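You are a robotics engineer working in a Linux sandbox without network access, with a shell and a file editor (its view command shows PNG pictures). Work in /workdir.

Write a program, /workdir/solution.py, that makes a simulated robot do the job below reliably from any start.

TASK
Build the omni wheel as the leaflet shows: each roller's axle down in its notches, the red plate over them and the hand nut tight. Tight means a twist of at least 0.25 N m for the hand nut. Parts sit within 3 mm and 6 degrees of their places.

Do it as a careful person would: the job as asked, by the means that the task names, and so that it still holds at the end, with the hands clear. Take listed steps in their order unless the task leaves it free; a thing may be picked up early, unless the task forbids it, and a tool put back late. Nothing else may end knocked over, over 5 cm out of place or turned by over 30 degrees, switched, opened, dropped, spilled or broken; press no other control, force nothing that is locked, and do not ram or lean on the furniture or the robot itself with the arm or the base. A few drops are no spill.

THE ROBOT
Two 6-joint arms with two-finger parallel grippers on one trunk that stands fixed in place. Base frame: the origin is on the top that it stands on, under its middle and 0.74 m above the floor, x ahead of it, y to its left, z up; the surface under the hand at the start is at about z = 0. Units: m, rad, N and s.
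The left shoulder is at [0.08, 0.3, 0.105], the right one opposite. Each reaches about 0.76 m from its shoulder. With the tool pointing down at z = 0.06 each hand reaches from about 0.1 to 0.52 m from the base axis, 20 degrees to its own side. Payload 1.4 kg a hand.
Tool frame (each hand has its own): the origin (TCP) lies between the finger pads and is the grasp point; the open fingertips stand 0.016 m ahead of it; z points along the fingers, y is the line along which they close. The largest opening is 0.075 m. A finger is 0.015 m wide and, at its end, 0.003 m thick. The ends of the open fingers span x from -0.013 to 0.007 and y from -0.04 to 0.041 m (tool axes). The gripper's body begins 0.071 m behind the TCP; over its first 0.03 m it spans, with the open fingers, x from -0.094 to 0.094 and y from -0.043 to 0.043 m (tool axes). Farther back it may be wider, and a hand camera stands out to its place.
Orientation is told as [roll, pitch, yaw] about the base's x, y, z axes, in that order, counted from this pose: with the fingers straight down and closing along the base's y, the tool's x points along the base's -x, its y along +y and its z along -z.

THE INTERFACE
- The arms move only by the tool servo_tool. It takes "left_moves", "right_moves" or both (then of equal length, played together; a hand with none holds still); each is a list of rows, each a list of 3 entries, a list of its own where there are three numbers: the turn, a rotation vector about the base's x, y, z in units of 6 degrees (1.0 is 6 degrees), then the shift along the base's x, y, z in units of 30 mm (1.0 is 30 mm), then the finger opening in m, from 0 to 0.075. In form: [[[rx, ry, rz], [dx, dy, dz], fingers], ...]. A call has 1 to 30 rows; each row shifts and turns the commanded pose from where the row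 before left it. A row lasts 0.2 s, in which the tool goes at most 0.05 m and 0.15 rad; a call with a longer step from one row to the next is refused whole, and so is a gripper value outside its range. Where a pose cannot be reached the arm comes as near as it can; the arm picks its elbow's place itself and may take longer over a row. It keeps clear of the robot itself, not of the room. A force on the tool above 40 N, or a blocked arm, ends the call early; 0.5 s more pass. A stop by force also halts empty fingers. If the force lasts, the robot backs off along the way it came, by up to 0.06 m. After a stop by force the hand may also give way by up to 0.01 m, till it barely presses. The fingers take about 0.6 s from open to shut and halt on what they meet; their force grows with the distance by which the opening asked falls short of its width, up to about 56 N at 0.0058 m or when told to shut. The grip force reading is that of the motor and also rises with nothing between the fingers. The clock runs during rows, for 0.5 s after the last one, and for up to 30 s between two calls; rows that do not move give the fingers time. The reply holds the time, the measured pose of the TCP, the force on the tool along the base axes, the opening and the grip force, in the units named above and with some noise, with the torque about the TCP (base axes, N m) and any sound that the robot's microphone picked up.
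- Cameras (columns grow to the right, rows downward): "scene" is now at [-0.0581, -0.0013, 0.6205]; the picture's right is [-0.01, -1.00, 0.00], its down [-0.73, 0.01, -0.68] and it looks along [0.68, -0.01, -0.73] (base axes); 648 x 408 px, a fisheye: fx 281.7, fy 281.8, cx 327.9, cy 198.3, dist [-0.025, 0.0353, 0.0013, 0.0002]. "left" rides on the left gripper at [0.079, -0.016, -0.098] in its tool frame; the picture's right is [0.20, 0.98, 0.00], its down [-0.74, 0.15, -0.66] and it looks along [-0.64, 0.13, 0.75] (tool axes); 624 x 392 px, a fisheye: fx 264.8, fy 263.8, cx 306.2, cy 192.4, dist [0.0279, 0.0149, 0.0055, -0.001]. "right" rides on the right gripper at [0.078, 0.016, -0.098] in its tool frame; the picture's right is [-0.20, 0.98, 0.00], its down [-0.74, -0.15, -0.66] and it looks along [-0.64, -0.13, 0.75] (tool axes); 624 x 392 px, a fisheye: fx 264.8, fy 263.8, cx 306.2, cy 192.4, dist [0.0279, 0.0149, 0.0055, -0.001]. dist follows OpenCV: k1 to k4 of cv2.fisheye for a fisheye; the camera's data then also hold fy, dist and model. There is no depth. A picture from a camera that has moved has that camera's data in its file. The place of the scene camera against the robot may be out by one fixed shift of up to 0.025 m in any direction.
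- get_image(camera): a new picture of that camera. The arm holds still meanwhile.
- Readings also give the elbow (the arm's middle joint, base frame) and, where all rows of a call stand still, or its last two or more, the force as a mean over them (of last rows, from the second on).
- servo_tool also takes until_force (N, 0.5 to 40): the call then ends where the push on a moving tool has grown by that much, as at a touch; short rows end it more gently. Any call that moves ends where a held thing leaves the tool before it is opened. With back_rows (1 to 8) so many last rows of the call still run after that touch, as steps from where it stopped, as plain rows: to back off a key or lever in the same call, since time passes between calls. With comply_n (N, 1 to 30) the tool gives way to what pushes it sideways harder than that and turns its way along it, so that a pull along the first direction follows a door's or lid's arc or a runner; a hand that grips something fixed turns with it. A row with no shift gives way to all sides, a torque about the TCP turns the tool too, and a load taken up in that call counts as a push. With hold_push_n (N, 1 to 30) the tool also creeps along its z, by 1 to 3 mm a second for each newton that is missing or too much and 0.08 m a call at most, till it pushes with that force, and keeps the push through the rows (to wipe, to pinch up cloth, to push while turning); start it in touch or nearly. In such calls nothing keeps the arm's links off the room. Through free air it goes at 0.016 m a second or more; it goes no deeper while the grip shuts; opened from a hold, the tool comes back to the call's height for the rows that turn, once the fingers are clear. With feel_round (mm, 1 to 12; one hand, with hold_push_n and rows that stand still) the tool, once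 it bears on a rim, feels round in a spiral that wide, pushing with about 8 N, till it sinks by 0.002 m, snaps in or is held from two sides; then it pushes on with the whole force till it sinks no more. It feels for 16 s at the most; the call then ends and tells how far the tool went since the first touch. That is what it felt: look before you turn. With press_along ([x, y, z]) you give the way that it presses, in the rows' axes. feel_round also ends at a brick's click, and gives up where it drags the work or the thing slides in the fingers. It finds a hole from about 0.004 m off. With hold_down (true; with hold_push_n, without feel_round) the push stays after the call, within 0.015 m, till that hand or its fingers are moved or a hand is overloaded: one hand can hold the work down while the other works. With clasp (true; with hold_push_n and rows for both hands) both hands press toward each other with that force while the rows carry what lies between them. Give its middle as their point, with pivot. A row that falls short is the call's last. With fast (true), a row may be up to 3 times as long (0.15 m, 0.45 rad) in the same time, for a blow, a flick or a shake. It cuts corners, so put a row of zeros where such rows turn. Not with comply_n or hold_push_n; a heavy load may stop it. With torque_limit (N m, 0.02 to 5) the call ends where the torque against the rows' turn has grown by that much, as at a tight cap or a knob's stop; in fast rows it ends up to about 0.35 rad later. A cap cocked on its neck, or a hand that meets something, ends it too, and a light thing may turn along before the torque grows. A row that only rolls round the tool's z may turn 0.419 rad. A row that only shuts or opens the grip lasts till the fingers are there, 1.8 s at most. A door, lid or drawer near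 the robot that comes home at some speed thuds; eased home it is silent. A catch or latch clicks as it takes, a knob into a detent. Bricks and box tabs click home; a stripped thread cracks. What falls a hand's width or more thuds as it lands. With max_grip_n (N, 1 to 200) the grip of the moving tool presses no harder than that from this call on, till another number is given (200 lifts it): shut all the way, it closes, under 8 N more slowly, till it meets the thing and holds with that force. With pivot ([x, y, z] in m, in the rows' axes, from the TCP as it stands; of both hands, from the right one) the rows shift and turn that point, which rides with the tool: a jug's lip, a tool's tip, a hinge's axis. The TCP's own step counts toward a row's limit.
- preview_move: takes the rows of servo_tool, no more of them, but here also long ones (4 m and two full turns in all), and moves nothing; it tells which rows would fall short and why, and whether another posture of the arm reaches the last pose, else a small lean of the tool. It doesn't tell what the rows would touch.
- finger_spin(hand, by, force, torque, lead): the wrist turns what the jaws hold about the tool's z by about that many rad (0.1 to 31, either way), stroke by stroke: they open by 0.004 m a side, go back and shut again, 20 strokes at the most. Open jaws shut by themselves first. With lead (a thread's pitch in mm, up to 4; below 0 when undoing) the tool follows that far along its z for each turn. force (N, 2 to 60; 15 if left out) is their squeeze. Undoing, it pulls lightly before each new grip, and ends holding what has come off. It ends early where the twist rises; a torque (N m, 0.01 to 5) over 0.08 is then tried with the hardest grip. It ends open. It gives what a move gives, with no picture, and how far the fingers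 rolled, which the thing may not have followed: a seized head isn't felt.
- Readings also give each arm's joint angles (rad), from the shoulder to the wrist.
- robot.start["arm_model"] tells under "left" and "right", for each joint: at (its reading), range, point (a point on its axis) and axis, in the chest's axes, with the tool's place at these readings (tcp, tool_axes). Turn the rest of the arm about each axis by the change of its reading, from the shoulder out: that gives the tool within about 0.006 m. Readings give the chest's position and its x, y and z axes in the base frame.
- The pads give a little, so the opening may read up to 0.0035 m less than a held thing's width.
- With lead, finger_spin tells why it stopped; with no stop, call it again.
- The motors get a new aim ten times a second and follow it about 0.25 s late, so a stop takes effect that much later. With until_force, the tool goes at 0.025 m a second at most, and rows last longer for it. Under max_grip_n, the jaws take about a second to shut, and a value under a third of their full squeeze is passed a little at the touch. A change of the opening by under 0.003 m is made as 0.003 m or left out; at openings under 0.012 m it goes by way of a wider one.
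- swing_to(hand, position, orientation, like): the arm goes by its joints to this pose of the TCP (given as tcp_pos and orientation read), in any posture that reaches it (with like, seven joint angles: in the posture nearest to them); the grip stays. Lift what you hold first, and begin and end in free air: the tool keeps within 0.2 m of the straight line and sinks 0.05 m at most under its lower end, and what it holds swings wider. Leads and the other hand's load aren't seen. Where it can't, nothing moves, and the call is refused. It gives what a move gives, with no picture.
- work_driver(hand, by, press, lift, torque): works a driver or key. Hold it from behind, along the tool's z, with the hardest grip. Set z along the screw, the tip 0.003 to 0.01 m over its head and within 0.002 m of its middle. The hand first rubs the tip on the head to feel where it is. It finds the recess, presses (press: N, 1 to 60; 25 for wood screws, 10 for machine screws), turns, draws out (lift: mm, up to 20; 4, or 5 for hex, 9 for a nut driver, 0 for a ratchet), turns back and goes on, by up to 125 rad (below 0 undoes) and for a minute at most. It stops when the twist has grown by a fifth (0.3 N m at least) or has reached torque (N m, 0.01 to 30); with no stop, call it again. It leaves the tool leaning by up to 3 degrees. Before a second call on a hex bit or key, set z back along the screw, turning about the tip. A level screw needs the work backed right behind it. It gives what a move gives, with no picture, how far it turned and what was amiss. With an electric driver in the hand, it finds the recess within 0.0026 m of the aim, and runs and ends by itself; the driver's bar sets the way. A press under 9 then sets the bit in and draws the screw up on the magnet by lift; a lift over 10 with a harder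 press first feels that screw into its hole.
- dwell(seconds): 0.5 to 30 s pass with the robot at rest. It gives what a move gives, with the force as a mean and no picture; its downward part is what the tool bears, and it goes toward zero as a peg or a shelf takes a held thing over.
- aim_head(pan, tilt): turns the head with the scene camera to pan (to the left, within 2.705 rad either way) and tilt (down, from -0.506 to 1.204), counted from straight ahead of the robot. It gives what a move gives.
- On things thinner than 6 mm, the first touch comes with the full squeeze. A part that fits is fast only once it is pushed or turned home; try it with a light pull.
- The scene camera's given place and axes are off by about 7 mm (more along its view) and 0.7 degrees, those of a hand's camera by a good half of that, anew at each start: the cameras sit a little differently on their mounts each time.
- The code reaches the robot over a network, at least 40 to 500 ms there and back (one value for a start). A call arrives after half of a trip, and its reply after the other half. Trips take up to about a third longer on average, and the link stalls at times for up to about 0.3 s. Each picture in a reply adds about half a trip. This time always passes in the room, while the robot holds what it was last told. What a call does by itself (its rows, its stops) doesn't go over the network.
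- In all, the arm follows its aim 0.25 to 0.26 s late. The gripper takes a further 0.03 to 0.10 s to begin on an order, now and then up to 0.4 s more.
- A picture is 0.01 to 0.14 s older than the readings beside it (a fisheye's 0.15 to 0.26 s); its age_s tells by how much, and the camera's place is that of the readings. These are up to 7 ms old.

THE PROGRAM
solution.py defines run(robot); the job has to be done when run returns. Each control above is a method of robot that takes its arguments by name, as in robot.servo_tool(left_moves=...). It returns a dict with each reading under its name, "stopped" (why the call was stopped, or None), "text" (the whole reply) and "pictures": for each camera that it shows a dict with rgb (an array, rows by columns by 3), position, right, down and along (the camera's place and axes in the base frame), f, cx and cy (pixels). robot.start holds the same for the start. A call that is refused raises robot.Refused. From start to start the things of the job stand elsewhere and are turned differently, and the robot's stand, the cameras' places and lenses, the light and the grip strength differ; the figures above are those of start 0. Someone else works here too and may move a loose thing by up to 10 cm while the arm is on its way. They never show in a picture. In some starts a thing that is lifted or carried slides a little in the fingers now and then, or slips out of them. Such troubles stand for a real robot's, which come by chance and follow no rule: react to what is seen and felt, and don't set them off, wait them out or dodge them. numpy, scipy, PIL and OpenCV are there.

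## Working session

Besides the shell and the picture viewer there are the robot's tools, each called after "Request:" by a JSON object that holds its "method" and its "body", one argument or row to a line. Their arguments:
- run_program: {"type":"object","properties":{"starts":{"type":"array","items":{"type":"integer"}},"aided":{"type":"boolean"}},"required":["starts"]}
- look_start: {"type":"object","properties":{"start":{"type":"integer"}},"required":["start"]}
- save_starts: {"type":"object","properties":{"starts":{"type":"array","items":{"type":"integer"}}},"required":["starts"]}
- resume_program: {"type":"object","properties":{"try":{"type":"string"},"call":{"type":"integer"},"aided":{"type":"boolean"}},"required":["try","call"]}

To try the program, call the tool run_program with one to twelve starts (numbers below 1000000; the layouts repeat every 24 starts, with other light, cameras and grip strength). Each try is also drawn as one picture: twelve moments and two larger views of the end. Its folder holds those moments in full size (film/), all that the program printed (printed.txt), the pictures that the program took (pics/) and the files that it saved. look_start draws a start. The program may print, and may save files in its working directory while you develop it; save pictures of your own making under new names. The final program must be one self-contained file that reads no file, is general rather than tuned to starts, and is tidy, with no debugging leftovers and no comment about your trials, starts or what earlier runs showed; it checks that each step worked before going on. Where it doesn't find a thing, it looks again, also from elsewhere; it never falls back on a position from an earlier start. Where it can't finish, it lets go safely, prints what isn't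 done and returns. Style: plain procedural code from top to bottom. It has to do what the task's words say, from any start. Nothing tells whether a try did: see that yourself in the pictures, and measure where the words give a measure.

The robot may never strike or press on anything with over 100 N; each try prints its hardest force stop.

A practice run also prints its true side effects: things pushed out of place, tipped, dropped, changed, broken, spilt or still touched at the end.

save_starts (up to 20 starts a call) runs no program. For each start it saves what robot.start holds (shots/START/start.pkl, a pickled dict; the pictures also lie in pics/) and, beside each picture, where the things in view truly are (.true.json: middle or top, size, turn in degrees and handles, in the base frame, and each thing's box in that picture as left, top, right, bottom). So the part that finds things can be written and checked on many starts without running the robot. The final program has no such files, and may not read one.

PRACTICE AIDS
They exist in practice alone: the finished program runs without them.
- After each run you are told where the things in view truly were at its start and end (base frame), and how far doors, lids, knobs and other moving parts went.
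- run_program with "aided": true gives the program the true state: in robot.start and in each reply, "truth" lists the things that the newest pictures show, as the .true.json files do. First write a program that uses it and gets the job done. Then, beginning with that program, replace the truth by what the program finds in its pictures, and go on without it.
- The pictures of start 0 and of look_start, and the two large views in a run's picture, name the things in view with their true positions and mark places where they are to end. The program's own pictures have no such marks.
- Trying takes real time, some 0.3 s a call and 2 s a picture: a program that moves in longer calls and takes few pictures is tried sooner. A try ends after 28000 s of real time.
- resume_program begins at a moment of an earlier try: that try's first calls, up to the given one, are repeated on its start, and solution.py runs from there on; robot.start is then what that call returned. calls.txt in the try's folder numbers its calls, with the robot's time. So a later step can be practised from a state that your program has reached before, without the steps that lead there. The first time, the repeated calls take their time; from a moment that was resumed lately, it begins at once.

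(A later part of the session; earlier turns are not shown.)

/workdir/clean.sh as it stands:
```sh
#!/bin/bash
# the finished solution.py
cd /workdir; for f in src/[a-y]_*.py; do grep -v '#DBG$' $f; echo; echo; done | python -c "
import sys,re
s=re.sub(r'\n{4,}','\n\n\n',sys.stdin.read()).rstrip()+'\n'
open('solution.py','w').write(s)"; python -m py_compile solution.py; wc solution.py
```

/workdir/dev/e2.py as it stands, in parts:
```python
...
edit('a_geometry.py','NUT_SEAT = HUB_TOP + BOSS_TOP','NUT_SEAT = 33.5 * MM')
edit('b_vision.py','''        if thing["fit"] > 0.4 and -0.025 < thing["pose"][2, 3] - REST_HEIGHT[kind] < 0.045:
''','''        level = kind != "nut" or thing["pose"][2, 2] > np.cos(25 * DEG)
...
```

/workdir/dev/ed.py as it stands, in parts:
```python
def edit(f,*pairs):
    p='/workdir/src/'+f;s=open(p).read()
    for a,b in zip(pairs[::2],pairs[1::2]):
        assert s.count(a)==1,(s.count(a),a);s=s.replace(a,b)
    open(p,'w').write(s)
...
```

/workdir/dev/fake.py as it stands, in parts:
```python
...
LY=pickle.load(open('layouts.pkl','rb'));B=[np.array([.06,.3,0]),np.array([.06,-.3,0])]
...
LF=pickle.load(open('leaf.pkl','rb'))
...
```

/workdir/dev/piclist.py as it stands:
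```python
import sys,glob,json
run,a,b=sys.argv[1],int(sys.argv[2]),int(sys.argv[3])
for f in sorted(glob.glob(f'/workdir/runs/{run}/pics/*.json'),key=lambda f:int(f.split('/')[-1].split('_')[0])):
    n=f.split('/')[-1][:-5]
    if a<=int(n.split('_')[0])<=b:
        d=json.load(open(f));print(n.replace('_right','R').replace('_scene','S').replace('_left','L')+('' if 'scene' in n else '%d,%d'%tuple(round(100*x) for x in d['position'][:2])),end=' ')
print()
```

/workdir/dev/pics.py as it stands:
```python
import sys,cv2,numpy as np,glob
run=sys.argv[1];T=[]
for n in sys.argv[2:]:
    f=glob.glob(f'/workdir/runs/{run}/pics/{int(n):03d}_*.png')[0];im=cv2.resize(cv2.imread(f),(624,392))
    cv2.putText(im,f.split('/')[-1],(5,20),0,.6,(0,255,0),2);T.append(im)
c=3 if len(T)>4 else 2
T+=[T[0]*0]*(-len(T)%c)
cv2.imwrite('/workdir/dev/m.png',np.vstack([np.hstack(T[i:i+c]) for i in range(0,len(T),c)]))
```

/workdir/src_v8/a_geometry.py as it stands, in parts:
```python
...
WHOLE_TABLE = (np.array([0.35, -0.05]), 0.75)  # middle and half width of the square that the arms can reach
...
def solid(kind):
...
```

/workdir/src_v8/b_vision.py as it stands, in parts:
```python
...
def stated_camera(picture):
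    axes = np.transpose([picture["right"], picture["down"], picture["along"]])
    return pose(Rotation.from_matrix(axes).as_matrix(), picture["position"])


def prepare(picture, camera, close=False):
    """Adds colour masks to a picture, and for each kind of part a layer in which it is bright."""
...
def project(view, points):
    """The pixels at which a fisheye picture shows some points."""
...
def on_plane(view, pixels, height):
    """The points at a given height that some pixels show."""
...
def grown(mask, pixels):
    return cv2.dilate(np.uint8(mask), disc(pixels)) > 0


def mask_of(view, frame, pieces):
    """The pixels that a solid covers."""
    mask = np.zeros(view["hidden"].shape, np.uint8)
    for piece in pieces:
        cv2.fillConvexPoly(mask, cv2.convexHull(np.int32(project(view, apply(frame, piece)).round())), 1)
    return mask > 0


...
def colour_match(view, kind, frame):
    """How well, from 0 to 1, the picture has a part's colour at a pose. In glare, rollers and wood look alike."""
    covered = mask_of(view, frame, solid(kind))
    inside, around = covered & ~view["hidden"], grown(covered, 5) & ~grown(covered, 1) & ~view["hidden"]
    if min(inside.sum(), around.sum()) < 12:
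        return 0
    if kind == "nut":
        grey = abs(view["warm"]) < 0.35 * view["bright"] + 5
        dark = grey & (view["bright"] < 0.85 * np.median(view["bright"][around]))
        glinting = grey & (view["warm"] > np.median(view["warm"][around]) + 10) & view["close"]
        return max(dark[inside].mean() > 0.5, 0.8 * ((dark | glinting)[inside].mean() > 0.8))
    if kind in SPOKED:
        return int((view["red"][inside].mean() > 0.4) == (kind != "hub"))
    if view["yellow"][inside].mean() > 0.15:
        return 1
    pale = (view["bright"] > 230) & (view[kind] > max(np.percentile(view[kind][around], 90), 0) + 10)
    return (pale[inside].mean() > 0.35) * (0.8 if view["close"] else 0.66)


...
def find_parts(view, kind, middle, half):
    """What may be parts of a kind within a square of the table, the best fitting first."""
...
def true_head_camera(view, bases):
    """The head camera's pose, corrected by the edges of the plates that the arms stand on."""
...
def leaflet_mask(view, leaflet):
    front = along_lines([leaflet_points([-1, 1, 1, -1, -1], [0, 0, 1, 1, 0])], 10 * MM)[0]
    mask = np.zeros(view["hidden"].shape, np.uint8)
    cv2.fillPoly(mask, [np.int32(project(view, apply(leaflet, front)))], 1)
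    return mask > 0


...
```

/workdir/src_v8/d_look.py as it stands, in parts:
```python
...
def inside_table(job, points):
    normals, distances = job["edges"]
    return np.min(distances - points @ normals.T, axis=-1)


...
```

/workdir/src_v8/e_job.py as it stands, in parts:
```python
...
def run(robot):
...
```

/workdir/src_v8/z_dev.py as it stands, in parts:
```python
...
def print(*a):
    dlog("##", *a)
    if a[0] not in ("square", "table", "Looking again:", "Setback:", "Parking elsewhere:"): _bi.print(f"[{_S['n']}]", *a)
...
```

```bash
cd /workdir/dev && python piclist.py 040_start161 0 580 | cut -c1-4200
```

```text
000L31,20 000S 000R11,-61 003S 004S 006L31,21 009R11,-61 010S 018R28,-27 022R31,-26 026R34,-27 032R30,-26 033S 036R41,-22 038R41,-22 043R41,-22 046R31,-10 048R30,-10 051R30,-10 056R30,-10 057S 060R26,-39 062R26,-39 067R26,-39 070R28,-30 072R28,-30 075R28,-30 079R27,-30 080S 083R36,-3 085R35,-3 087R35,-3 092R35,-3 094R35,-30 097R35,-30 099R35,-30 101R35,-29 106R35,-29 107S 109R40,-29 111R40,-29 116R40,-29 119R20,-23 121R20,-22 123R20,-22 128R20,-23 129S 131R47,-49 134R57,-44 136R57,-44 140R57,-43 147S 149R39,-40 151R40,-40 153R40,-40 158R40,-40 160R23,-26 162R22,-26 165R22,-26 167R22,-26 171R22,-26 172S 174R26,-4 176R26,-4 181R26,-4 183R22,-14 185R22,-14 187R22,-14 188R22,-14 193R22,-14 194S 196R38,-31 199S 202R26,-18 205R26,-20 206S 209R53,-44 211R53,-47 213R54,-47 218R53,-47 224S 226R44,-32 229S 232R25,-20 235R26,-20 236S 238R40,-31 240R40,-30 242R40,-30 246R40,-29 249R24,-30 251R24,-30 253R24,-30 257R24,-30 258S 264R18,-22 267S 270R30,-28 273R32,-26 274S 280R7,-15 283S 286R25,-20 289R26,-21 290S 293R35,-27 296S 299R27,-17 302R26,-20 303S 305R43,-43 308S 311R27,-26 314R30,-26 315S 317R17,0 320S 323R33,-15 326R27,-18 327S 333R6,-10 336S 339R25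,-20 342R26,-21 343S 346R41,-34 349S 352R26,-18 355R26,-21 356S 358R39,-40 361S 364R28,-26 367R32,-26 368S 375R21,-10 378S 381R29,-27 384R33,-25 385S 388R25,-15 391S 394R31,-27 397R32,-25 398S 404R14,3 407S 410R33,-15 413R27,-18 414S 420R16,-18 423S 426R31,-27 429R33,-25 430S 436R12,-6 439S 442R33,-16 445R27,-18 446S 453R9,-8 456S 459R32,-16 462R27,-18 463S 469R3,-14 472S 475R26,-18 478R26,-21 479S 482R50,-34 485S 488R30,-16 491R27,-18 492S 499R10,-8 502S 505R33,-16 508R27,-18 509S 512R54,-53 514R64,-53 520R57,-49 521S 524R41,-44 527S 530R27,-26 533R31,-26 534S 536R43,-30 539S 542R26,-18 545R26,-21 546S 549R52,-52 551R55,-49 553R56,-50 557R55,-49 563S 565R32,-38 567R33,-38 571R33,-38 573R23,-19 575R22,-19 577R22,-19 
```

```bash
cd /workdir/dev && python pics.py 040_start161 10 194 196 258 264 293 305 509 521
```

```text
(no output)
```

View /workdir/dev/m.png

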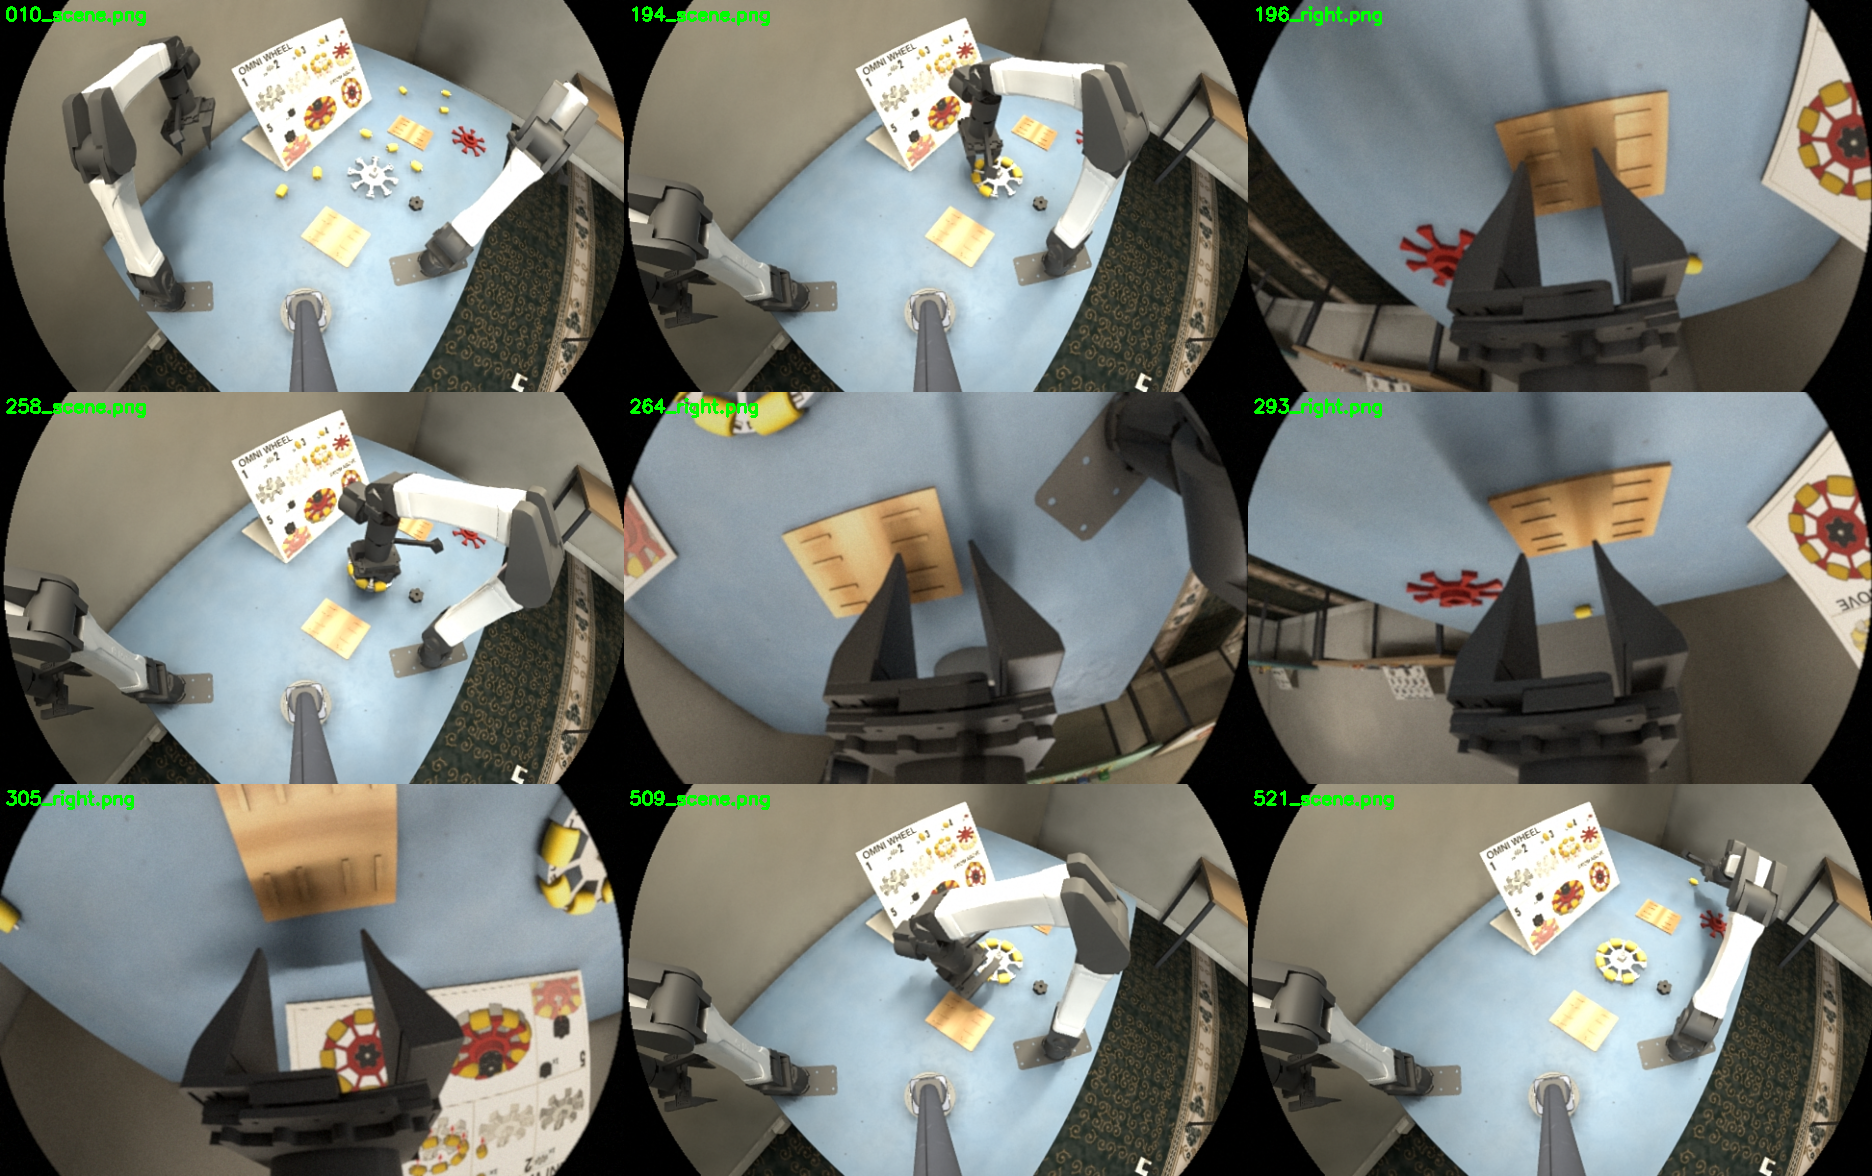

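```bash
cd /workdir/dev && nproc && cat > t_rack.py <<'E'
import os;os.environ['OMP_NUM_THREADS']=os.environ['OPENBLAS_NUM_THREADS']='1'
from fake import *
import json
from multiprocessing import Pool
cv2.setNumThreads(1)
def one(run):
    s=int(run.split('start')[1])%24;L,E=LF[s];out=[]
    fs=sorted(glob.glob(run+'/pics/*_scene.png'),key=lambda f:int(f.split('/')[-1].split('_')[0]))[1:]
    R=np.array([t['centre'] for t in LY[s] if t['name'].endswith('roller')]);K=np.array([t['centre'] for t in LY[s] if t['name'].endswith('rack')]);err=None
    for f in fs[:1]+fs[2:12:2]:
        d=json.load(open(f[:-4]+'.json'));d['rgb']=cv2.imread(f)[:,:,::-1].copy();v=prepare(d,stated_camera(d))
        if err is None: err=inv(v['camera'])@true_head_camera(v,B)
        v['camera']=v['camera']@err;lm=grown(leaflet_mask(v,L),1)
        v['hidden']=lm|(inside_table({'edges':E},on_plane(v,np.dstack(np.indices(lm.shape)[::-1]),0))<-.01)
        for t in find_parts(v,'roller',*WHOLE_TABLE):
            p=t['pose'][:3,3];dr=norm(R[:,:2]-p[:2],axis=1).min();dk=norm(K[:,:2]-p[:2],axis=1).min()
            m=mask_of(v,t['pose'],solid('roller'));ins,ar=m&~v['hidden'],grown(m,5)&~grown(m,1)&~v['hidden']
            out.append(dict(f=f,s=s,dr=dr,dk=dk,fit=t['fit'],cm=colour_match(v,'roller',t['pose']),ins=v['roller'][ins],ar=v['roller'][ar],px=project(v,p[None])[0]))
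    return out
if __name__=='__main__':
    runs=sorted(glob.glob('/workdir/runs/03[0345]_start*')+glob.glob('/workdir/runs/040_start*'))
    with Pool(4) as P: D=sum(P.map(one,runs),[])
    pickle.dump(D,open('rack.pkl','wb'));print(len(runs),len(D))
E
time python t_rack.py | head; python - <<'E'
import pickle,numpy as np
D=pickle.load(open('/workdir/dev/rack.pkl','rb'));np.set_printoptions(precision=2,suppress=True,linewidth=200)
T=[d for d in D if d['dr']<.02 and d['dk']>.075];F=[d for d in D if d['dr']>.03 and d['dk']<.075];O=[d for d in D if d['dr']<.012 and d['dk']<.075]
q=[0,1,5,25,50,75,95,99,100]
for n,S in (('true',T),('rack',F),('rack believable',[d for d in F if d['fit']>.62]),('on rack',O)):
    print(n,len(S),'fit',np.percentile([d['fit'] for d in S],q))
    for pi,pa in ((75,80),(75,90)): print('   contrast',pi,pa,np.percentile([np.percentile(d['ins'],pi)-np.percentile(d['ar'],pa) for d in S],q))
E
```

```text
2
60 2630
true 1674 fit [0.4  0.5  0.74 0.92 0.99 1.   1.   1.   1.  ]
   contrast 75 80 [ 23.    48.93  66.    92.75 109.   121.   142.03 161.69 180.  ]
   contrast 75 90 [ 22.    48.    64.    90.21 106.   118.44 139.34 157.3  176.  ]
rack 95 fit [0.42 0.44 0.45 0.5  0.57 0.69 0.78 0.84 0.86]
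   contrast 75 80 [ 1.    1.94  4.    8.   15.   28.5  33.53 46.51 54.5 ]
   contrast 75 90 [-2.   -2.   -1.    1.    7.   14.68 23.53 39.75 51.5 ]
rack believable 39 fit [0.63 0.63 0.64 0.68 0.7  0.76 0.82 0.85 0.86]
   contrast 75 80 [ 2.    2.    2.9   7.5   9.   14.   27.82 51.27 54.5 ]
   contrast 75 90 [-2.   -1.73 -0.58  0.    1.25  5.03 15.6  46.75 51.5 ]
on rack 40 fit [0.51 0.54 0.6  0.81 0.94 1.   1.   1.   1.  ]
   contrast 75 80 [ 37.    37.39  39.42  53.62  71.25  88.12 100.35 109.93 111.8 ]
   contrast 75 90 [ 36.    36.    37.9   49.6   68.25  84.12  97.35 107.05 109.  ]
real	2m28.249s
user	4m2.255s
sys	0m8.145s
```

```bash
cd /workdir/dev && python - <<'E'
from ed import *
edit('b_vision.py','''    if view["yellow"][inside].mean() > 0.15:
        return 1
''','''    if view["yellow"][inside].mean() > 0.15:
        stands_out = np.percentile(view[kind][inside], 75) > np.percentile(view[kind][around], 80) + 30
        return 1 if stands_out or view["close"] else 0.6
''')
E
python - <<'E'
from t_rack import *
for run in ('040_start161','034_start135','035_start147'):
    D=one('/workdir/runs/'+run)
    print(run,'believable on racks',sum(d['fit']>.62 for d in D if d['dr']>.03 and d['dk']<.075),'true believable',sum(d['fit']>.62 for d in D if d['dr']<.02),'of',sum(d['dr']<.02 for d in D))
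E
cd .. && ./clean.sh && cp solution.py sol_clean_041.py && rm -rf src_v9 && cp -r src src_v9; awk 'length>120' solution.py | wc -l
```

```text
040_start161 believable on racks 0 true believable 27 of 27
034_start135 believable on racks 0 true believable 31 of 31
035_start147 believable on racks 2 true believable 25 of 25
 1601 10815 81860 solution.py
0
```

Request:
{"method": "run_program", "body": {
  "starts": [142,144,145,146,148,151,152,153,154,156,157,158]
}}

```text
start 142: the program ran to its end; ended at 837 s after 437 calls; force stops 0; side effects: none; picture: runs/041_start142/film.png
truly, at the start (base frame, m): omni wheel hub middle [0.259, -0.13, 0.026], turned -93.0 degrees; rubber roller middle [0.121, -0.117, 0.012], turned -74.0 degrees; rubber roller middle [0.317, 0.267, 0.012], turned -154.0 degrees; rubber roller middle [0.378, 0.089, 0.012], turned 62.0 degrees; rubber roller middle [0.123, 0.131, 0.012], turned -177.0 degrees; rubber roller middle [0.37, -0.222, 0.012], turned -46.0 degrees; rubber roller middle [0.32, -0.434, 0.012], turned -121.0 degrees; rubber roller middle [0.374, -0.35, 0.012], turned 170.0 degrees; rubber roller middle [0.151, -0.236, 0.012], turned -121.0 degrees; clamp plate middle [0.106, -0.46, 0.009], turned -3.0 degrees; hand nut middle [0.358, 0.044, 0.009], turned -154.0 degrees; roller rack middle [0.254, -0.315, 0.004], turned -90.0 degrees; leaflet middle [0.515, -0.067, 0.133], turned -88.0 degrees; roller rack middle [0.237, 0.088, 0.004], turned -75.0 degrees
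truly, at the end (base frame, m): omni wheel hub middle [0.264, -0.138, 0.026], turned -170.0 degrees; rubber roller middle [0.254, -0.081, 0.014], turned -171.0 degrees; rubber roller middle [0.322, -0.128, 0.014], turned 100.0 degrees; rubber roller middle [0.231, -0.186, 0.014], turned -35.0 degrees; rubber roller middle [0.275, -0.195, 0.014], turned 10.0 degrees; rubber roller middle [0.312, -0.171, 0.014], turned -125.0 degrees; rubber roller middle [0.217, -0.105, 0.014], turned -125.0 degrees; rubber roller middle [0.207, -0.149, 0.014], turned 100.0 degrees; rubber roller middle [0.298, -0.09, 0.014], turned 145.0 degrees; clamp plate middle [0.264, -0.138, 0.026], turned 100.0 degrees; hand nut middle [0.264, -0.138, 0.044], turned 111.0 degrees; roller rack middle [0.254, -0.315, 0.004], turned -90.0 degrees; leaflet middle [0.515, -0.067, 0.133], turned -88.0 degrees; roller rack middle [0.237, 0.088, 0.004], turned -75.0 degrees
The wheel is built; the nut took 0.45 N m.

start 144: the program ran to its end; ended at 895 s after 435 calls; force stops 0; side effects: none; picture: runs/041_start144/film.png
truly, at the start (base frame, m): omni wheel hub middle [0.162, -0.098, 0.026], turned 165.0 degrees; rubber roller middle [0.183, 0.206, 0.012], turned -128.0 degrees; rubber roller middle [0.078, 0.095, 0.012], turned -33.0 degrees; rubber roller middle [0.367, 0.214, 0.012], turned -145.0 degrees; rubber roller middle [0.152, 0.048, 0.012], turned 82.0 degrees; rubber roller middle [0.164, -0.229, 0.012], turned 134.0 degrees; rubber roller middle [0.28, -0.181, 0.012], turned 175.0 degrees; rubber roller middle [0.313, -0.348, 0.014], turned 168.0 degrees; rubber roller middle [0.318, -0.07, 0.012], turned 114.0 degrees; clamp plate middle [0.224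, -0.514, 0.009], turned -101.0 degrees; hand nut middle [0.349, 0.025, 0.009], turned -76.0 degrees; roller rack middle [0.391, -0.314, 0.004], turned -92.0 degrees; roller rack middle [0.254, 0.115, 0.004], turned -90.0 degrees; leaflet middle [0.552, -0.008, 0.133], turned -87.0 degrees
truly, at the end (base frame, m): omni wheel hub middle [0.17, -0.107, 0.026], turned 27.0 degrees; rubber roller middle [0.187, -0.052, 0.014], turned 162.0 degrees; rubber roller middle [0.196, -0.159, 0.014], turned -153.0 degrees; rubber roller middle [0.221, -0.081, 0.014], turned 117.0 degrees; rubber roller middle [0.118, -0.134, 0.014], turned -63.0 degrees; rubber roller middle [0.143, -0.056, 0.014], turned 27.0 degrees; rubber roller middle [0.224, -0.125, 0.014], turned 72.0 degrees; rubber roller middle [0.114, -0.089, 0.014], turned 72.0 degrees; rubber roller middle [0.152, -0.162, 0.014], turned -18.0 degrees; clamp plate middle [0.17, -0.107, 0.026], turned -63.0 degrees; hand nut middle [0.17, -0.107, 0.044], turned -45.0 degrees; roller rack middle [0.391, -0.314, 0.004], turned -93.0 degrees; leaflet middle [0.552, -0.008, 0.133], turned -87.0 degrees; roller rack middle [0.254, 0.115, 0.004], turned -90.0 degrees
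The wheel is built; the nut took 0.39 N m.

start 145: the program ran to its end; ended at 906 s after 450 calls; force stops 0; side effects: none; picture: runs/041_start145/film.png
truly, at the start (base frame, m): omni wheel hub middle [0.331, -0.255, 0.026], turned 37.0 degrees; rubber roller middle [0.195, -0.333, 0.012], turned 37.0 degrees; rubber roller middle [0.128, 0.072, 0.012], turned 158.0 degrees; rubber roller middle [0.307, -0.101, 0.012], turned -22.0 degrees; rubber roller middle [0.246, -0.047, 0.012], turned -67.0 degrees; rubber roller middle [0.154, -0.246, 0.012], turned -138.0 degrees; rubber roller middle [0.406, -0.18, 0.012], turned -25.0 degrees; rubber roller middle [0.268, -0.498, 0.012], turned 73.0 degrees; rubber roller middle [0.41, -0.507, 0.012], turned 26.0 degrees; clamp plate middle [0.652, -0.438, 0.009], turned 117.0 degrees; hand nut middle [0.088, -0.014, 0.009], turned 125.0 degrees; leaflet middle [0.483, -0.05, 0.133], turned -46.0 degrees; roller rack middle [0.473, -0.397, 0.004], turned -45.0 degrees; roller rack middle [0.169, -0.093, 0.004], turned -45.0 degrees
truly, at the end (base frame, m): omni wheel hub middle [0.337, -0.256, 0.026], turned -118.0 degrees; rubber roller middle [0.32, -0.2, 0.014], turned -163.0 degrees; rubber roller middle [0.388, -0.283, 0.014], turned 62.0 degrees; rubber roller middle [0.31, -0.307, 0.014], turned 152.0 degrees; rubber roller middle [0.393, -0.239, 0.014], turned 107.0 degrees; rubber roller middle [0.282, -0.273, 0.014], turned 107.0 degrees; rubber roller middle [0.354, -0.311, 0.014], turned -163.0 degrees; rubber roller middle [0.364, -0.205, 0.014], turned -28.0 degrees; rubber roller middle [0.286, -0.228, 0.014], turned -118.0 degrees; clamp plate middle [0.337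, -0.256, 0.026], turned -28.0 degrees; hand nut middle [0.337, -0.256, 0.044], turned 4.0 degrees; roller rack middle [0.473, -0.397, 0.004], turned -45.0 degrees; roller rack middle [0.169, -0.093, 0.004], turned -45.0 degrees; leaflet middle [0.483, -0.05, 0.133], turned -46.0 degrees
The wheel is built; the nut took 0.53 N m.

start 146: the program ran to its end; ended at 790 s after 391 calls; force stops 0; side effects: none; picture: runs/041_start146/film.png
truly, at the start (base frame, m): omni wheel hub middle [0.251, -0.227, 0.026], turned -13.0 degrees; rubber roller middle [0.148, -0.136, 0.017], turned 82.0 degrees; rubber roller middle [0.319, -0.111, 0.012], turned -15.0 degrees; rubber roller middle [0.345, -0.014, 0.012], turned -46.0 degrees; rubber roller middle [0.396, -0.195, 0.012], turned -32.0 degrees; rubber roller middle [0.313, -0.393, 0.012], turned 103.0 degrees; rubber roller middle [0.381, -0.07, 0.012], turned 133.0 degrees; rubber roller middle [0.491, -0.179, 0.012], turned -153.0 degrees; rubber roller middle [0.41, -0.13, 0.012], turned -52.0 degrees; clamp plate middle [0.609, -0.238, 0.009], turned 42.0 degrees; hand nut middle [0.274, 0.087, 0.009], turned 158.0 degrees; roller rack middle [0.473, -0.326, 0.004], turned -45.0 degrees; leaflet middle [0.514, 0.103, 0.133], turned -42.0 degrees; roller rack middle [0.135, -0.089, 0.004], turned -16.0 degrees
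truly, at the end (base frame, m): omni wheel hub middle [0.26, -0.231, 0.026], turned -112.0 degrees; rubber roller middle [0.313, -0.208, 0.014], turned -67.0 degrees; rubber roller middle [0.314, -0.253, 0.014], turned -112.0 degrees; rubber roller middle [0.237, -0.178, 0.014], turned -157.0 degrees; rubber roller middle [0.239, -0.285, 0.014], turned -22.0 degrees; rubber roller middle [0.283, -0.285, 0.014], turned 23.0 degrees; rubber roller middle [0.281, -0.177, 0.014], turned -22.0 degrees; rubber roller middle [0.206, -0.254, 0.014], turned 113.0 degrees; rubber roller middle [0.206, -0.21, 0.014], turned -113.0 degrees; clamp plate middle [0.26, -0.231, 0.026], turned -22.0 degrees; hand nut middle [0.26, -0.231, 0.044], turned -160.0 degrees; roller rack middle [0.473, -0.326, 0.004], turned -45.0 degrees; roller rack middle [0.134, -0.089, 0.004], turned -16.0 degrees; leaflet middle [0.514, 0.103, 0.133], turned -42.0 degrees
The wheel is built; the nut took 0.43 N m.

start 148: the program ran to its end; ended at 958 s after 476 calls; force stops 0; side effects: none; picture: runs/041_start148/film.png
truly, at the start (base frame, m): omni wheel hub middle [0.385, -0.181, 0.026], turned -33.0 degrees; rubber roller middle [0.297, 0.124, 0.012], turned 119.0 degrees; rubber roller middle [0.263, -0.246, 0.012], turned 106.0 degrees; rubber roller middle [0.139, -0.206, 0.012], turned 36.0 degrees; rubber roller middle [0.252, -0.111, 0.012], turned 58.0 degrees; rubber roller middle [0.366, -0.036, 0.012], turned -64.0 degrees; rubber roller middle [0.431, -0.552, 0.012], turned -62.0 degrees; rubber roller middle [0.312, -0.418, 0.012], turned -71.0 degrees; rubber roller middle [0.548, -0.219, 0.012], turned 95.0 degrees; clamp plate middle [0.671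, -0.386, 0.009], turned 169.0 degrees; hand nut middle [0.123, 0.204, 0.009], turned -68.0 degrees; roller rack middle [0.473, -0.326, 0.004], turned -45.0 degrees; leaflet middle [0.613, -0.005, 0.133], turned -42.0 degrees; roller rack middle [0.169, -0.022, 0.004], turned -45.0 degrees
truly, at the end (base frame, m): omni wheel hub middle [0.385, -0.181, 0.026], turned -160.0 degrees; rubber roller middle [0.33, -0.201, 0.014], turned -71.0 degrees; rubber roller middle [0.36, -0.234, 0.014], turned -25.0 degrees; rubber roller middle [0.437, -0.206, 0.014], turned -116.0 degrees; rubber roller middle [0.44, -0.162, 0.014], turned -71.0 degrees; rubber roller middle [0.41, -0.129, 0.014], turned 154.0 degrees; rubber roller middle [0.366, -0.126, 0.014], turned -161.0 degrees; rubber roller middle [0.333, -0.156, 0.014], turned -116.0 degrees; rubber roller middle [0.404, -0.236, 0.014], turned 20.0 degrees; clamp plate middle [0.385, -0.181, 0.026], turned 20.0 degrees; hand nut middle [0.385, -0.181, 0.044], turned -143.0 degrees; roller rack middle [0.473, -0.326, 0.004], turned -45.0 degrees; roller rack middle [0.169, -0.022, 0.004], turned -45.0 degrees; leaflet middle [0.613, -0.005, 0.133], turned -42.0 degrees
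Setback: the roller is not where it was last seen
The wheel is built; the nut took 0.48 N m.

start 151: the program ran to its end; ended at 946 s after 500 calls; force stops 0; side effects: none; picture: runs/041_start151/film.png
truly, at the start (base frame, m): omni wheel hub middle [0.312, -0.253, 0.026], turned 136.0 degrees; rubber roller middle [0.112, -0.081, 0.017], turned -133.0 degrees; rubber roller middle [0.197, -0.031, 0.012], turned -19.0 degrees; rubber roller middle [0.256, -0.392, 0.012], turned -57.0 degrees; rubber roller middle [0.282, -0.125, 0.012], turned 61.0 degrees; rubber roller middle [0.553, -0.437, 0.012], turned -159.0 degrees; rubber roller middle [0.184, -0.488, 0.012], turned -19.0 degrees; rubber roller middle [0.49, -0.309, 0.012], turned 32.0 degrees; rubber roller middle [0.601, -0.536, 0.012], turned 13.0 degrees; clamp plate middle [0.453, -0.58, 0.009], turned 125.0 degrees; hand nut middle [0.15, -0.256, 0.009], turned 84.0 degrees; leaflet middle [0.363, -0.004, 0.133], turned -45.0 degrees; roller rack middle [0.402, -0.397, 0.004], turned -45.0 degrees; roller rack middle [0.098, -0.093, 0.004], turned -45.0 degrees
truly, at the end (base frame, m): omni wheel hub middle [0.314, -0.254, 0.026], turned 52.0 degrees; rubber roller middle [0.256, -0.261, 0.014], turned 97.0 degrees; rubber roller middle [0.307, -0.196, 0.014], turned -173.0 degrees; rubber roller middle [0.268, -0.218, 0.014], turned -128.0 degrees; rubber roller middle [0.35, -0.208, 0.014], turned -38.0 degrees; rubber roller middle [0.321, -0.311, 0.014], turned -173.0 degrees; rubber roller middle [0.372, -0.247, 0.014], turned -83.0 degrees; rubber roller middle [0.279, -0.299, 0.014], turned -38.0 degrees; rubber roller middle [0.36, -0.289, 0.014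], turned -128.0 degrees; clamp plate middle [0.314, -0.254, 0.026], turned 52.0 degrees; hand nut middle [0.314, -0.254, 0.044], turned 136.0 degrees; roller rack middle [0.402, -0.397, 0.004], turned -45.0 degrees; leaflet middle [0.363, -0.004, 0.133], turned -45.0 degrees; roller rack middle [0.098, -0.092, 0.004], turned -45.0 degrees
The wheel is built; the nut took 0.42 N m.

start 152: the program ran to its end; ended at 991 s after 443 calls; force stops 0; side effects: none; picture: runs/041_start152/film.png
truly, at the start (base frame, m): omni wheel hub middle [0.335, -0.166, 0.026], turned 85.0 degrees; rubber roller middle [0.147, -0.061, 0.012], turned 4.0 degrees; rubber roller middle [0.359, 0.165, 0.012], turned 117.0 degrees; rubber roller middle [0.349, -0.271, 0.012], turned -12.0 degrees; rubber roller middle [0.359, -0.04, 0.012], turned 38.0 degrees; rubber roller middle [0.196, -0.303, 0.012], turned -163.0 degrees; rubber roller middle [0.091, -0.496, 0.012], turned -56.0 degrees; rubber roller middle [0.213, -0.2, 0.012], turned -87.0 degrees; rubber roller middle [0.416, -0.439, 0.012], turned 26.0 degrees; clamp plate middle [0.194, -0.599, 0.009], turned 178.0 degrees; hand nut middle [0.376, 0.088, 0.009], turned -30.0 degrees; roller rack middle [0.246, -0.425, 0.004], turned -66.0 degrees; leaflet middle [0.555, -0.116, 0.133], turned -79.0 degrees; roller rack middle [0.254, 0.015, 0.004], turned -90.0 degrees
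truly, at the end (base frame, m): omni wheel hub middle [0.338, -0.165, 0.026], turned -68.0 degrees; rubber roller middle [0.361, -0.112, 0.014], turned 156.0 degrees; rubber roller middle [0.316, -0.219, 0.014], turned -24.0 degrees; rubber roller middle [0.317, -0.112, 0.014], turned -158.0 degrees; rubber roller middle [0.392, -0.189, 0.014], turned -113.0 degrees; rubber roller middle [0.36, -0.219, 0.014], turned 22.0 degrees; rubber roller middle [0.285, -0.143, 0.014], turned -114.0 degrees; rubber roller middle [0.392, -0.144, 0.014], turned 112.0 degrees; rubber roller middle [0.285, -0.187, 0.014], turned -69.0 degrees; clamp plate middle [0.339, -0.165, 0.026], turned -158.0 degrees; hand nut middle [0.338, -0.165, 0.044], turned -154.0 degrees; roller rack middle [0.246, -0.425, 0.004], turned -66.0 degrees; leaflet middle [0.555, -0.116, 0.133], turned -79.0 degrees; roller rack middle [0.254, 0.015, 0.004], turned -90.0 degrees
The wheel is built; the nut took 0.46 N m.

start 153: the program ran to its end; ended at 879 s after 427 calls; force stops 0; side effects: none; picture: runs/041_start153/film.png
truly, at the start (base frame, m): omni wheel hub middle [0.269, -0.307, 0.026], turned -83.0 degrees; rubber roller middle [0.273, -0.015, 0.012], turned -7.0 degrees; rubber roller middle [0.338, -0.182, 0.012], turned 147.0 degrees; rubber roller middle [0.188, -0.079, 0.017], turned 35.0 degrees; rubber roller middle [0.43, -0.206, 0.012], turned -118.0 degrees; rubber roller middle [0.579, -0.24, 0.012], turned -61.0 degrees; rubber roller middle [0.473, -0.112, 0.012], turned -36.0 degrees; rubber roller middle [0.509, -0.182, 0.012], turned 42.0 degrees; rubber roller middle [0.403, -0.43, 0.012], turned -125.0 degrees; clamp plate middle [0.628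, -0.536, 0.009], turned 87.0 degrees; hand nut middle [0.127, 0.089, 0.009], turned 154.0 degrees; roller rack middle [0.508, -0.361, 0.004], turned -45.0 degrees; leaflet middle [0.548, 0.057, 0.133], turned -33.0 degrees; roller rack middle [0.158, -0.073, 0.004], turned -16.0 degrees
truly, at the end (base frame, m): omni wheel hub middle [0.276, -0.312, 0.026], turned 156.0 degrees; rubber roller middle [0.329, -0.336, 0.014], turned 66.0 degrees; rubber roller middle [0.297, -0.366, 0.014], turned 21.0 degrees; rubber roller middle [0.301, -0.26, 0.014], turned 156.0 degrees; rubber roller middle [0.222, -0.333, 0.014], turned 110.0 degrees; rubber roller middle [0.33, -0.292, 0.014], turned 111.0 degrees; rubber roller middle [0.224, -0.289, 0.014], turned -114.0 degrees; rubber roller middle [0.256, -0.258, 0.014], turned -160.0 degrees; rubber roller middle [0.252, -0.365, 0.014], turned 155.0 degrees; clamp plate middle [0.276, -0.312, 0.026], turned -24.0 degrees; hand nut middle [0.276, -0.312, 0.044], turned -31.0 degrees; roller rack middle [0.508, -0.361, 0.004], turned -45.0 degrees; roller rack middle [0.158, -0.074, 0.004], turned -16.0 degrees; leaflet middle [0.548, 0.057, 0.133], turned -33.0 degrees
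Setback: the roller is not where it was last seen
The wheel is built; the nut took 0.50 N m.

start 154: the program ran to its end; ended at 963 s after 459 calls; force stops 0; side effects: none; picture: runs/041_start154/film.png
truly, at the start (base frame, m): omni wheel hub middle [0.386, -0.14, 0.026], turned 151.0 degrees; rubber roller middle [0.162, -0.215, 0.012], turned 59.0 degrees; rubber roller middle [0.217, -0.231, 0.012], turned -131.0 degrees; rubber roller middle [0.281, 0.188, 0.012], turned -130.0 degrees; rubber roller middle [0.317, -0.033, 0.012], turned -175.0 degrees; rubber roller middle [0.332, -0.285, 0.012], turned -104.0 degrees; rubber roller middle [0.291, -0.389, 0.012], turned -110.0 degrees; rubber roller middle [0.547, -0.204, 0.012], turned 129.0 degrees; rubber roller middle [0.458, -0.378, 0.017], turned 44.0 degrees; clamp plate middle [0.607, -0.409, 0.009], turned -134.0 degrees; hand nut middle [0.202, 0.116, 0.009], turned 60.0 degrees; roller rack middle [0.473, -0.326, 0.004], turned -45.0 degrees; leaflet middle [0.552, 0.059, 0.133], turned -35.0 degrees; roller rack middle [0.169, -0.022, 0.004], turned -45.0 degrees
truly, at the end (base frame, m): omni wheel hub middle [0.394, -0.14, 0.026], turned -3.0 degrees; rubber roller middle [0.355, -0.097, 0.014], turned -138.0 degrees; rubber roller middle [0.452, -0.143, 0.014], turned 86.0 degrees; rubber roller middle [0.351, -0.179, 0.014], turned -48.0 degrees; rubber roller middle [0.391, -0.198, 0.014], turned -3.0 degrees; rubber roller middle [0.437, -0.101, 0.014], turned 131.0 degrees; rubber roller middle [0.397, -0.082, 0.014], turned 177.0 degrees; rubber roller middle [0.432, -0.183, 0.014], turned 42.0 degrees; rubber roller middle [0.336, -0.137, 0.014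], turned -93.0 degrees; clamp plate middle [0.394, -0.14, 0.026], turned 177.0 degrees; hand nut middle [0.394, -0.14, 0.044], turned 21.0 degrees; roller rack middle [0.473, -0.325, 0.004], turned -45.0 degrees; roller rack middle [0.169, -0.022, 0.004], turned -45.0 degrees; leaflet middle [0.552, 0.059, 0.133], turned -35.0 degrees
The wheel is built; the nut took 0.41 N m.

start 156: the program ran to its end; ended at 945 s after 443 calls; force stops 0; side effects: none; picture: runs/041_start156/film.png
truly, at the start (base frame, m): omni wheel hub middle [0.27, -0.339, 0.026], turned 52.0 degrees; rubber roller middle [0.211, 0.021, 0.012], turned 95.0 degrees; rubber roller middle [0.149, -0.24, 0.012], turned -97.0 degrees; rubber roller middle [0.447, -0.224, 0.012], turned -172.0 degrees; rubber roller middle [0.36, -0.185, 0.012], turned -141.0 degrees; rubber roller middle [0.305, -0.215, 0.012], turned 46.0 degrees; rubber roller middle [0.594, -0.282, 0.012], turned 8.0 degrees; rubber roller middle [0.493, -0.506, 0.012], turned -174.0 degrees; rubber roller middle [0.48, -0.405, 0.017], turned 178.0 degrees; clamp plate middle [0.61, -0.584, 0.009], turned 32.0 degrees; hand nut middle [0.092, 0.048, 0.009], turned -106.0 degrees; leaflet middle [0.496, 0.004, 0.133], turned -56.0 degrees; roller rack middle [0.473, -0.397, 0.004], turned -45.0 degrees; roller rack middle [0.169, -0.093, 0.004], turned -45.0 degrees
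truly, at the end (base frame, m): omni wheel hub middle [0.275, -0.343, 0.026], turned -103.0 degrees; rubber roller middle [0.305, -0.393, 0.014], turned -148.0 degrees; rubber roller middle [0.331, -0.357, 0.014], turned 76.0 degrees; rubber roller middle [0.261, -0.4, 0.014], turned -13.0 degrees; rubber roller middle [0.218, -0.331, 0.014], turned 77.0 degrees; rubber roller middle [0.244, -0.294, 0.014], turned -148.0 degrees; rubber roller middle [0.288, -0.287, 0.014], turned 167.0 degrees; rubber roller middle [0.225, -0.374, 0.014], turned -58.0 degrees; rubber roller middle [0.324, -0.313, 0.014], turned -58.0 degrees; clamp plate middle [0.275, -0.343, 0.026], turned -103.0 degrees; hand nut middle [0.275, -0.343, 0.044], turned 102.0 degrees; roller rack middle [0.473, -0.397, 0.004], turned -45.0 degrees; roller rack middle [0.169, -0.093, 0.004], turned -45.0 degrees; leaflet middle [0.496, 0.004, 0.133], turned -56.0 degrees
The wheel is built; the nut took 0.45 N m.

start 157: the program ran to its end; ended at 459 s after 234 calls; force stops 0; side effects: omni roller is still touched; picture: runs/041_start157/film.png
truly, at the start (base frame, m): omni wheel hub middle [0.188, -0.052, 0.026], turned 31.0 degrees; rubber roller middle [0.438, 0.279, 0.012], turned -174.0 degrees; rubber roller middle [0.35, 0.048, 0.012], turned -6.0 degrees; rubber roller middle [0.27, 0.434, 0.012], turned 167.0 degrees; rubber roller middle [0.056, 0.09, 0.012], turned 126.0 degrees; rubber roller middle [0.228, -0.32, 0.012], turned 120.0 degrees; rubber roller middle [0.365, -0.122, 0.012], turned 91.0 degrees; rubber roller middle [0.331, -0.059, 0.012], turned 130.0 degrees; rubber roller middle [0.395, -0.286, 0.012], turned 105.0 degrees; clamp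 plate middle [0.364, -0.422, 0.009], turned 73.0 degrees; hand nut middle [0.445, 0.408, 0.009], turned 129.0 degrees; roller rack middle [0.342, 0.18, 0.004], turned -111.0 degrees; roller rack middle [0.254, -0.215, 0.004], turned -90.0 degrees; leaflet middle [0.567, -0.005, 0.133], turned -83.0 degrees
truly, at the end (base frame, m): omni wheel hub middle [0.239, -0.052, 0.026], turned 33.0 degrees; rubber roller middle [0.439, 0.28, 0.101], turned -175.0 degrees; rubber roller middle [0.208, -0.003, 0.014], turned 33.0 degrees; rubber roller middle [0.183, -0.039, 0.014], turned 78.0 degrees; rubber roller middle [0.191, -0.083, 0.014], turned 123.0 degrees; rubber roller middle [0.271, -0.101, 0.014], turned -147.0 degrees; rubber roller middle [0.288, -0.021, 0.014], turned 123.0 degrees; rubber roller middle [0.252, 0.005, 0.014], turned 168.0 degrees; rubber roller middle [0.227, -0.109, 0.014], turned 168.0 degrees; clamp plate middle [0.364, -0.422, 0.009], turned 73.0 degrees; hand nut middle [0.445, 0.408, 0.009], turned 129.0 degrees; roller rack middle [0.342, 0.18, 0.004], turned -111.0 degrees; roller rack middle [0.254, -0.215, 0.004], turned -90.0 degrees; leaflet middle [0.567, -0.005, 0.133], turned -83.0 degrees
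Setback: there is no place to put the roller down
Setback: there is no place to put the roller down
Setback: there is no place to put the roller down
Setback: there is no place to put the roller down
Setback: there is no place to put the roller down
Setback: there is no place to put the roller down
Setback: there is no place to put the roller down
Setback: there is no place to put the roller down
Setback: there is no place to put the roller down
Setback: there is no place to put the roller down
Setback: there is no place to put the roller down
Setback: there is no place to put the roller down
Setback: there is no place to put the roller down
Setback: there is no place to put the roller down
Setback: there is no place to put the roller down
Setback: there is no place to put the roller down
Setback: there is no place to put the roller down
Setback: there is no place to put the roller down
Setback: there is no place to put the roller down
Setback: there is no place to put the roller down
Setback: there is no place to put the roller down
Setback: there is no place to put the roller down
Setback: there is no place to put the roller down
Setback: there is no place to put the roller down
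Setback: there is no place to put the roller down
Setback: there is no place to put the roller down
Setback: there is no place to put the roller down
Setback: there is no place to put the roller down
Setback: there is no place to put the roller down
Setback: there is no place to put the roller down
The hands are not clear: there is no place to put the roller down
Not done: 7 of 8 rollers are seated, the plate is not on and the hand nut is not tight.

start 158: the program ran to its end; ended at 1039 s after 440 calls; force stops 0; side effects: none; picture: runs/041_start158/film.png
truly, at the start (base frame, m): omni wheel hub middle [0.314, -0.2, 0.026], turned 140.0 degrees; rubber roller middle [0.22, 0.143, 0.012], turned -160.0 degrees; rubber roller middle [0.42, -0.042, 0.012], turned 180.0 degrees; rubber roller middle [0.359, -0.06, 0.012], turned -46.0 degrees; rubber roller middle [0.264, -0.094, 0.012], turned -81.0 degrees; rubber roller middle [0.412, -0.146, 0.012], turned 31.0 degrees; rubber roller middle [0.545, -0.242, 0.012], turned 149.0 degrees; rubber roller middle [0.184, -0.299, 0.012], turned -178.0 degrees; rubber roller middle [0.634, -0.3, 0.012], turned -58.0 degrees; clamp plate middle [0.573, -0.468, 0.009], turned 30.0 degrees; hand nut middle [0.178, -0.162, 0.009], turned 4.0 degrees; roller rack middle [0.473, -0.326, 0.004], turned -45.0 degrees; leaflet middle [0.559, 0.055, 0.133], turned -44.0 degrees; roller rack middle [0.169, -0.022, 0.004], turned -45.0 degrees
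truly, at the end (base frame, m): omni wheel hub middle [0.317, -0.196, 0.026], turned 44.0 degrees; rubber roller middle [0.277, -0.155, 0.014], turned 44.0 degrees; rubber roller middle [0.375, -0.197, 0.014], turned 89.0 degrees; rubber roller middle [0.317, -0.254, 0.014], turned 179.0 degrees; rubber roller middle [0.359, -0.156, 0.014], turned 134.0 degrees; rubber roller middle [0.26, -0.196, 0.014], turned -91.0 degrees; rubber roller middle [0.358, -0.238, 0.014], turned 44.0 degrees; rubber roller middle [0.319, -0.138, 0.014], turned -1.0 degrees; rubber roller middle [0.276, -0.237, 0.014], turned -46.0 degrees; clamp plate middle [0.318, -0.196, 0.026], turned 44.0 degrees; hand nut middle [0.317, -0.196, 0.044], turned 10.0 degrees; roller rack middle [0.473, -0.326, 0.004], turned -45.0 degrees; roller rack middle [0.169, -0.022, 0.004], turned -45.0 degrees
Setback: the fingers don't get down beside the plate
The wheel is built; the nut took 0.44 N m.
```

```bash
cd /workdir/dev && python piclist.py 041_start157 0 215 | cut -c1-1500; sed -n 190,206p ../runs/041_start157/calls.txt | awk '{printf "%s:%s:%s ", $1,$2,substr($4,1,3)}'
```

```text
000L32,28 000S 000R32,-28 003S 004S 006L32,28 009R32,-28 010S 014R13,-8 017R24,-7 021R22,1 024R27,-9 025S 028R39,-21 030R39,-21 035R39,-20 038R16,-7 040R15,-7 043R15,-7 048R15,-8 049S 052R29,1 054R29,2 059R29,2 062R18,3 064R18,4 067R18,4 069R18,4 074R18,4 075S 078R21,-24 080R21,-24 085R20,-24 088R20,-13 090R20,-13 093R20,-13 097R20,-13 098S 100R25,7 103R25,7 107R24,7 110R12,-4 112R12,-4 114R12,-4 119R11,-5 120S 126R8,1 131R9,1 135R9,1 138R22,-16 140R22,-16 142R22,-16 147R22,-16 148S 153L19,44 155L18,43 159L18,44 169S 171R35,-21 173R35,-21 178R35,-21 180R31,-11 182R32,-10 184R32,-10 189R32,-10 190S 196R11,-4 200R11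,-5 205R11,-5 207R15,-12 209R15,-12 211R15,-12 215R15,-12 
190:368.4:ser 191:368.7:get 192:369.1:get 193:376.6:ser 194:383.6:ser 195:384.6:ser 196:384.9:get 197:387.5:ser 198:387.7:get 199:390.7:ser 200:392.1:ser 201:394.9:ser 202:395.1:get 203:395.6:pre 204:398.2:ser 205:398.4:get 206:400.6:get 
```

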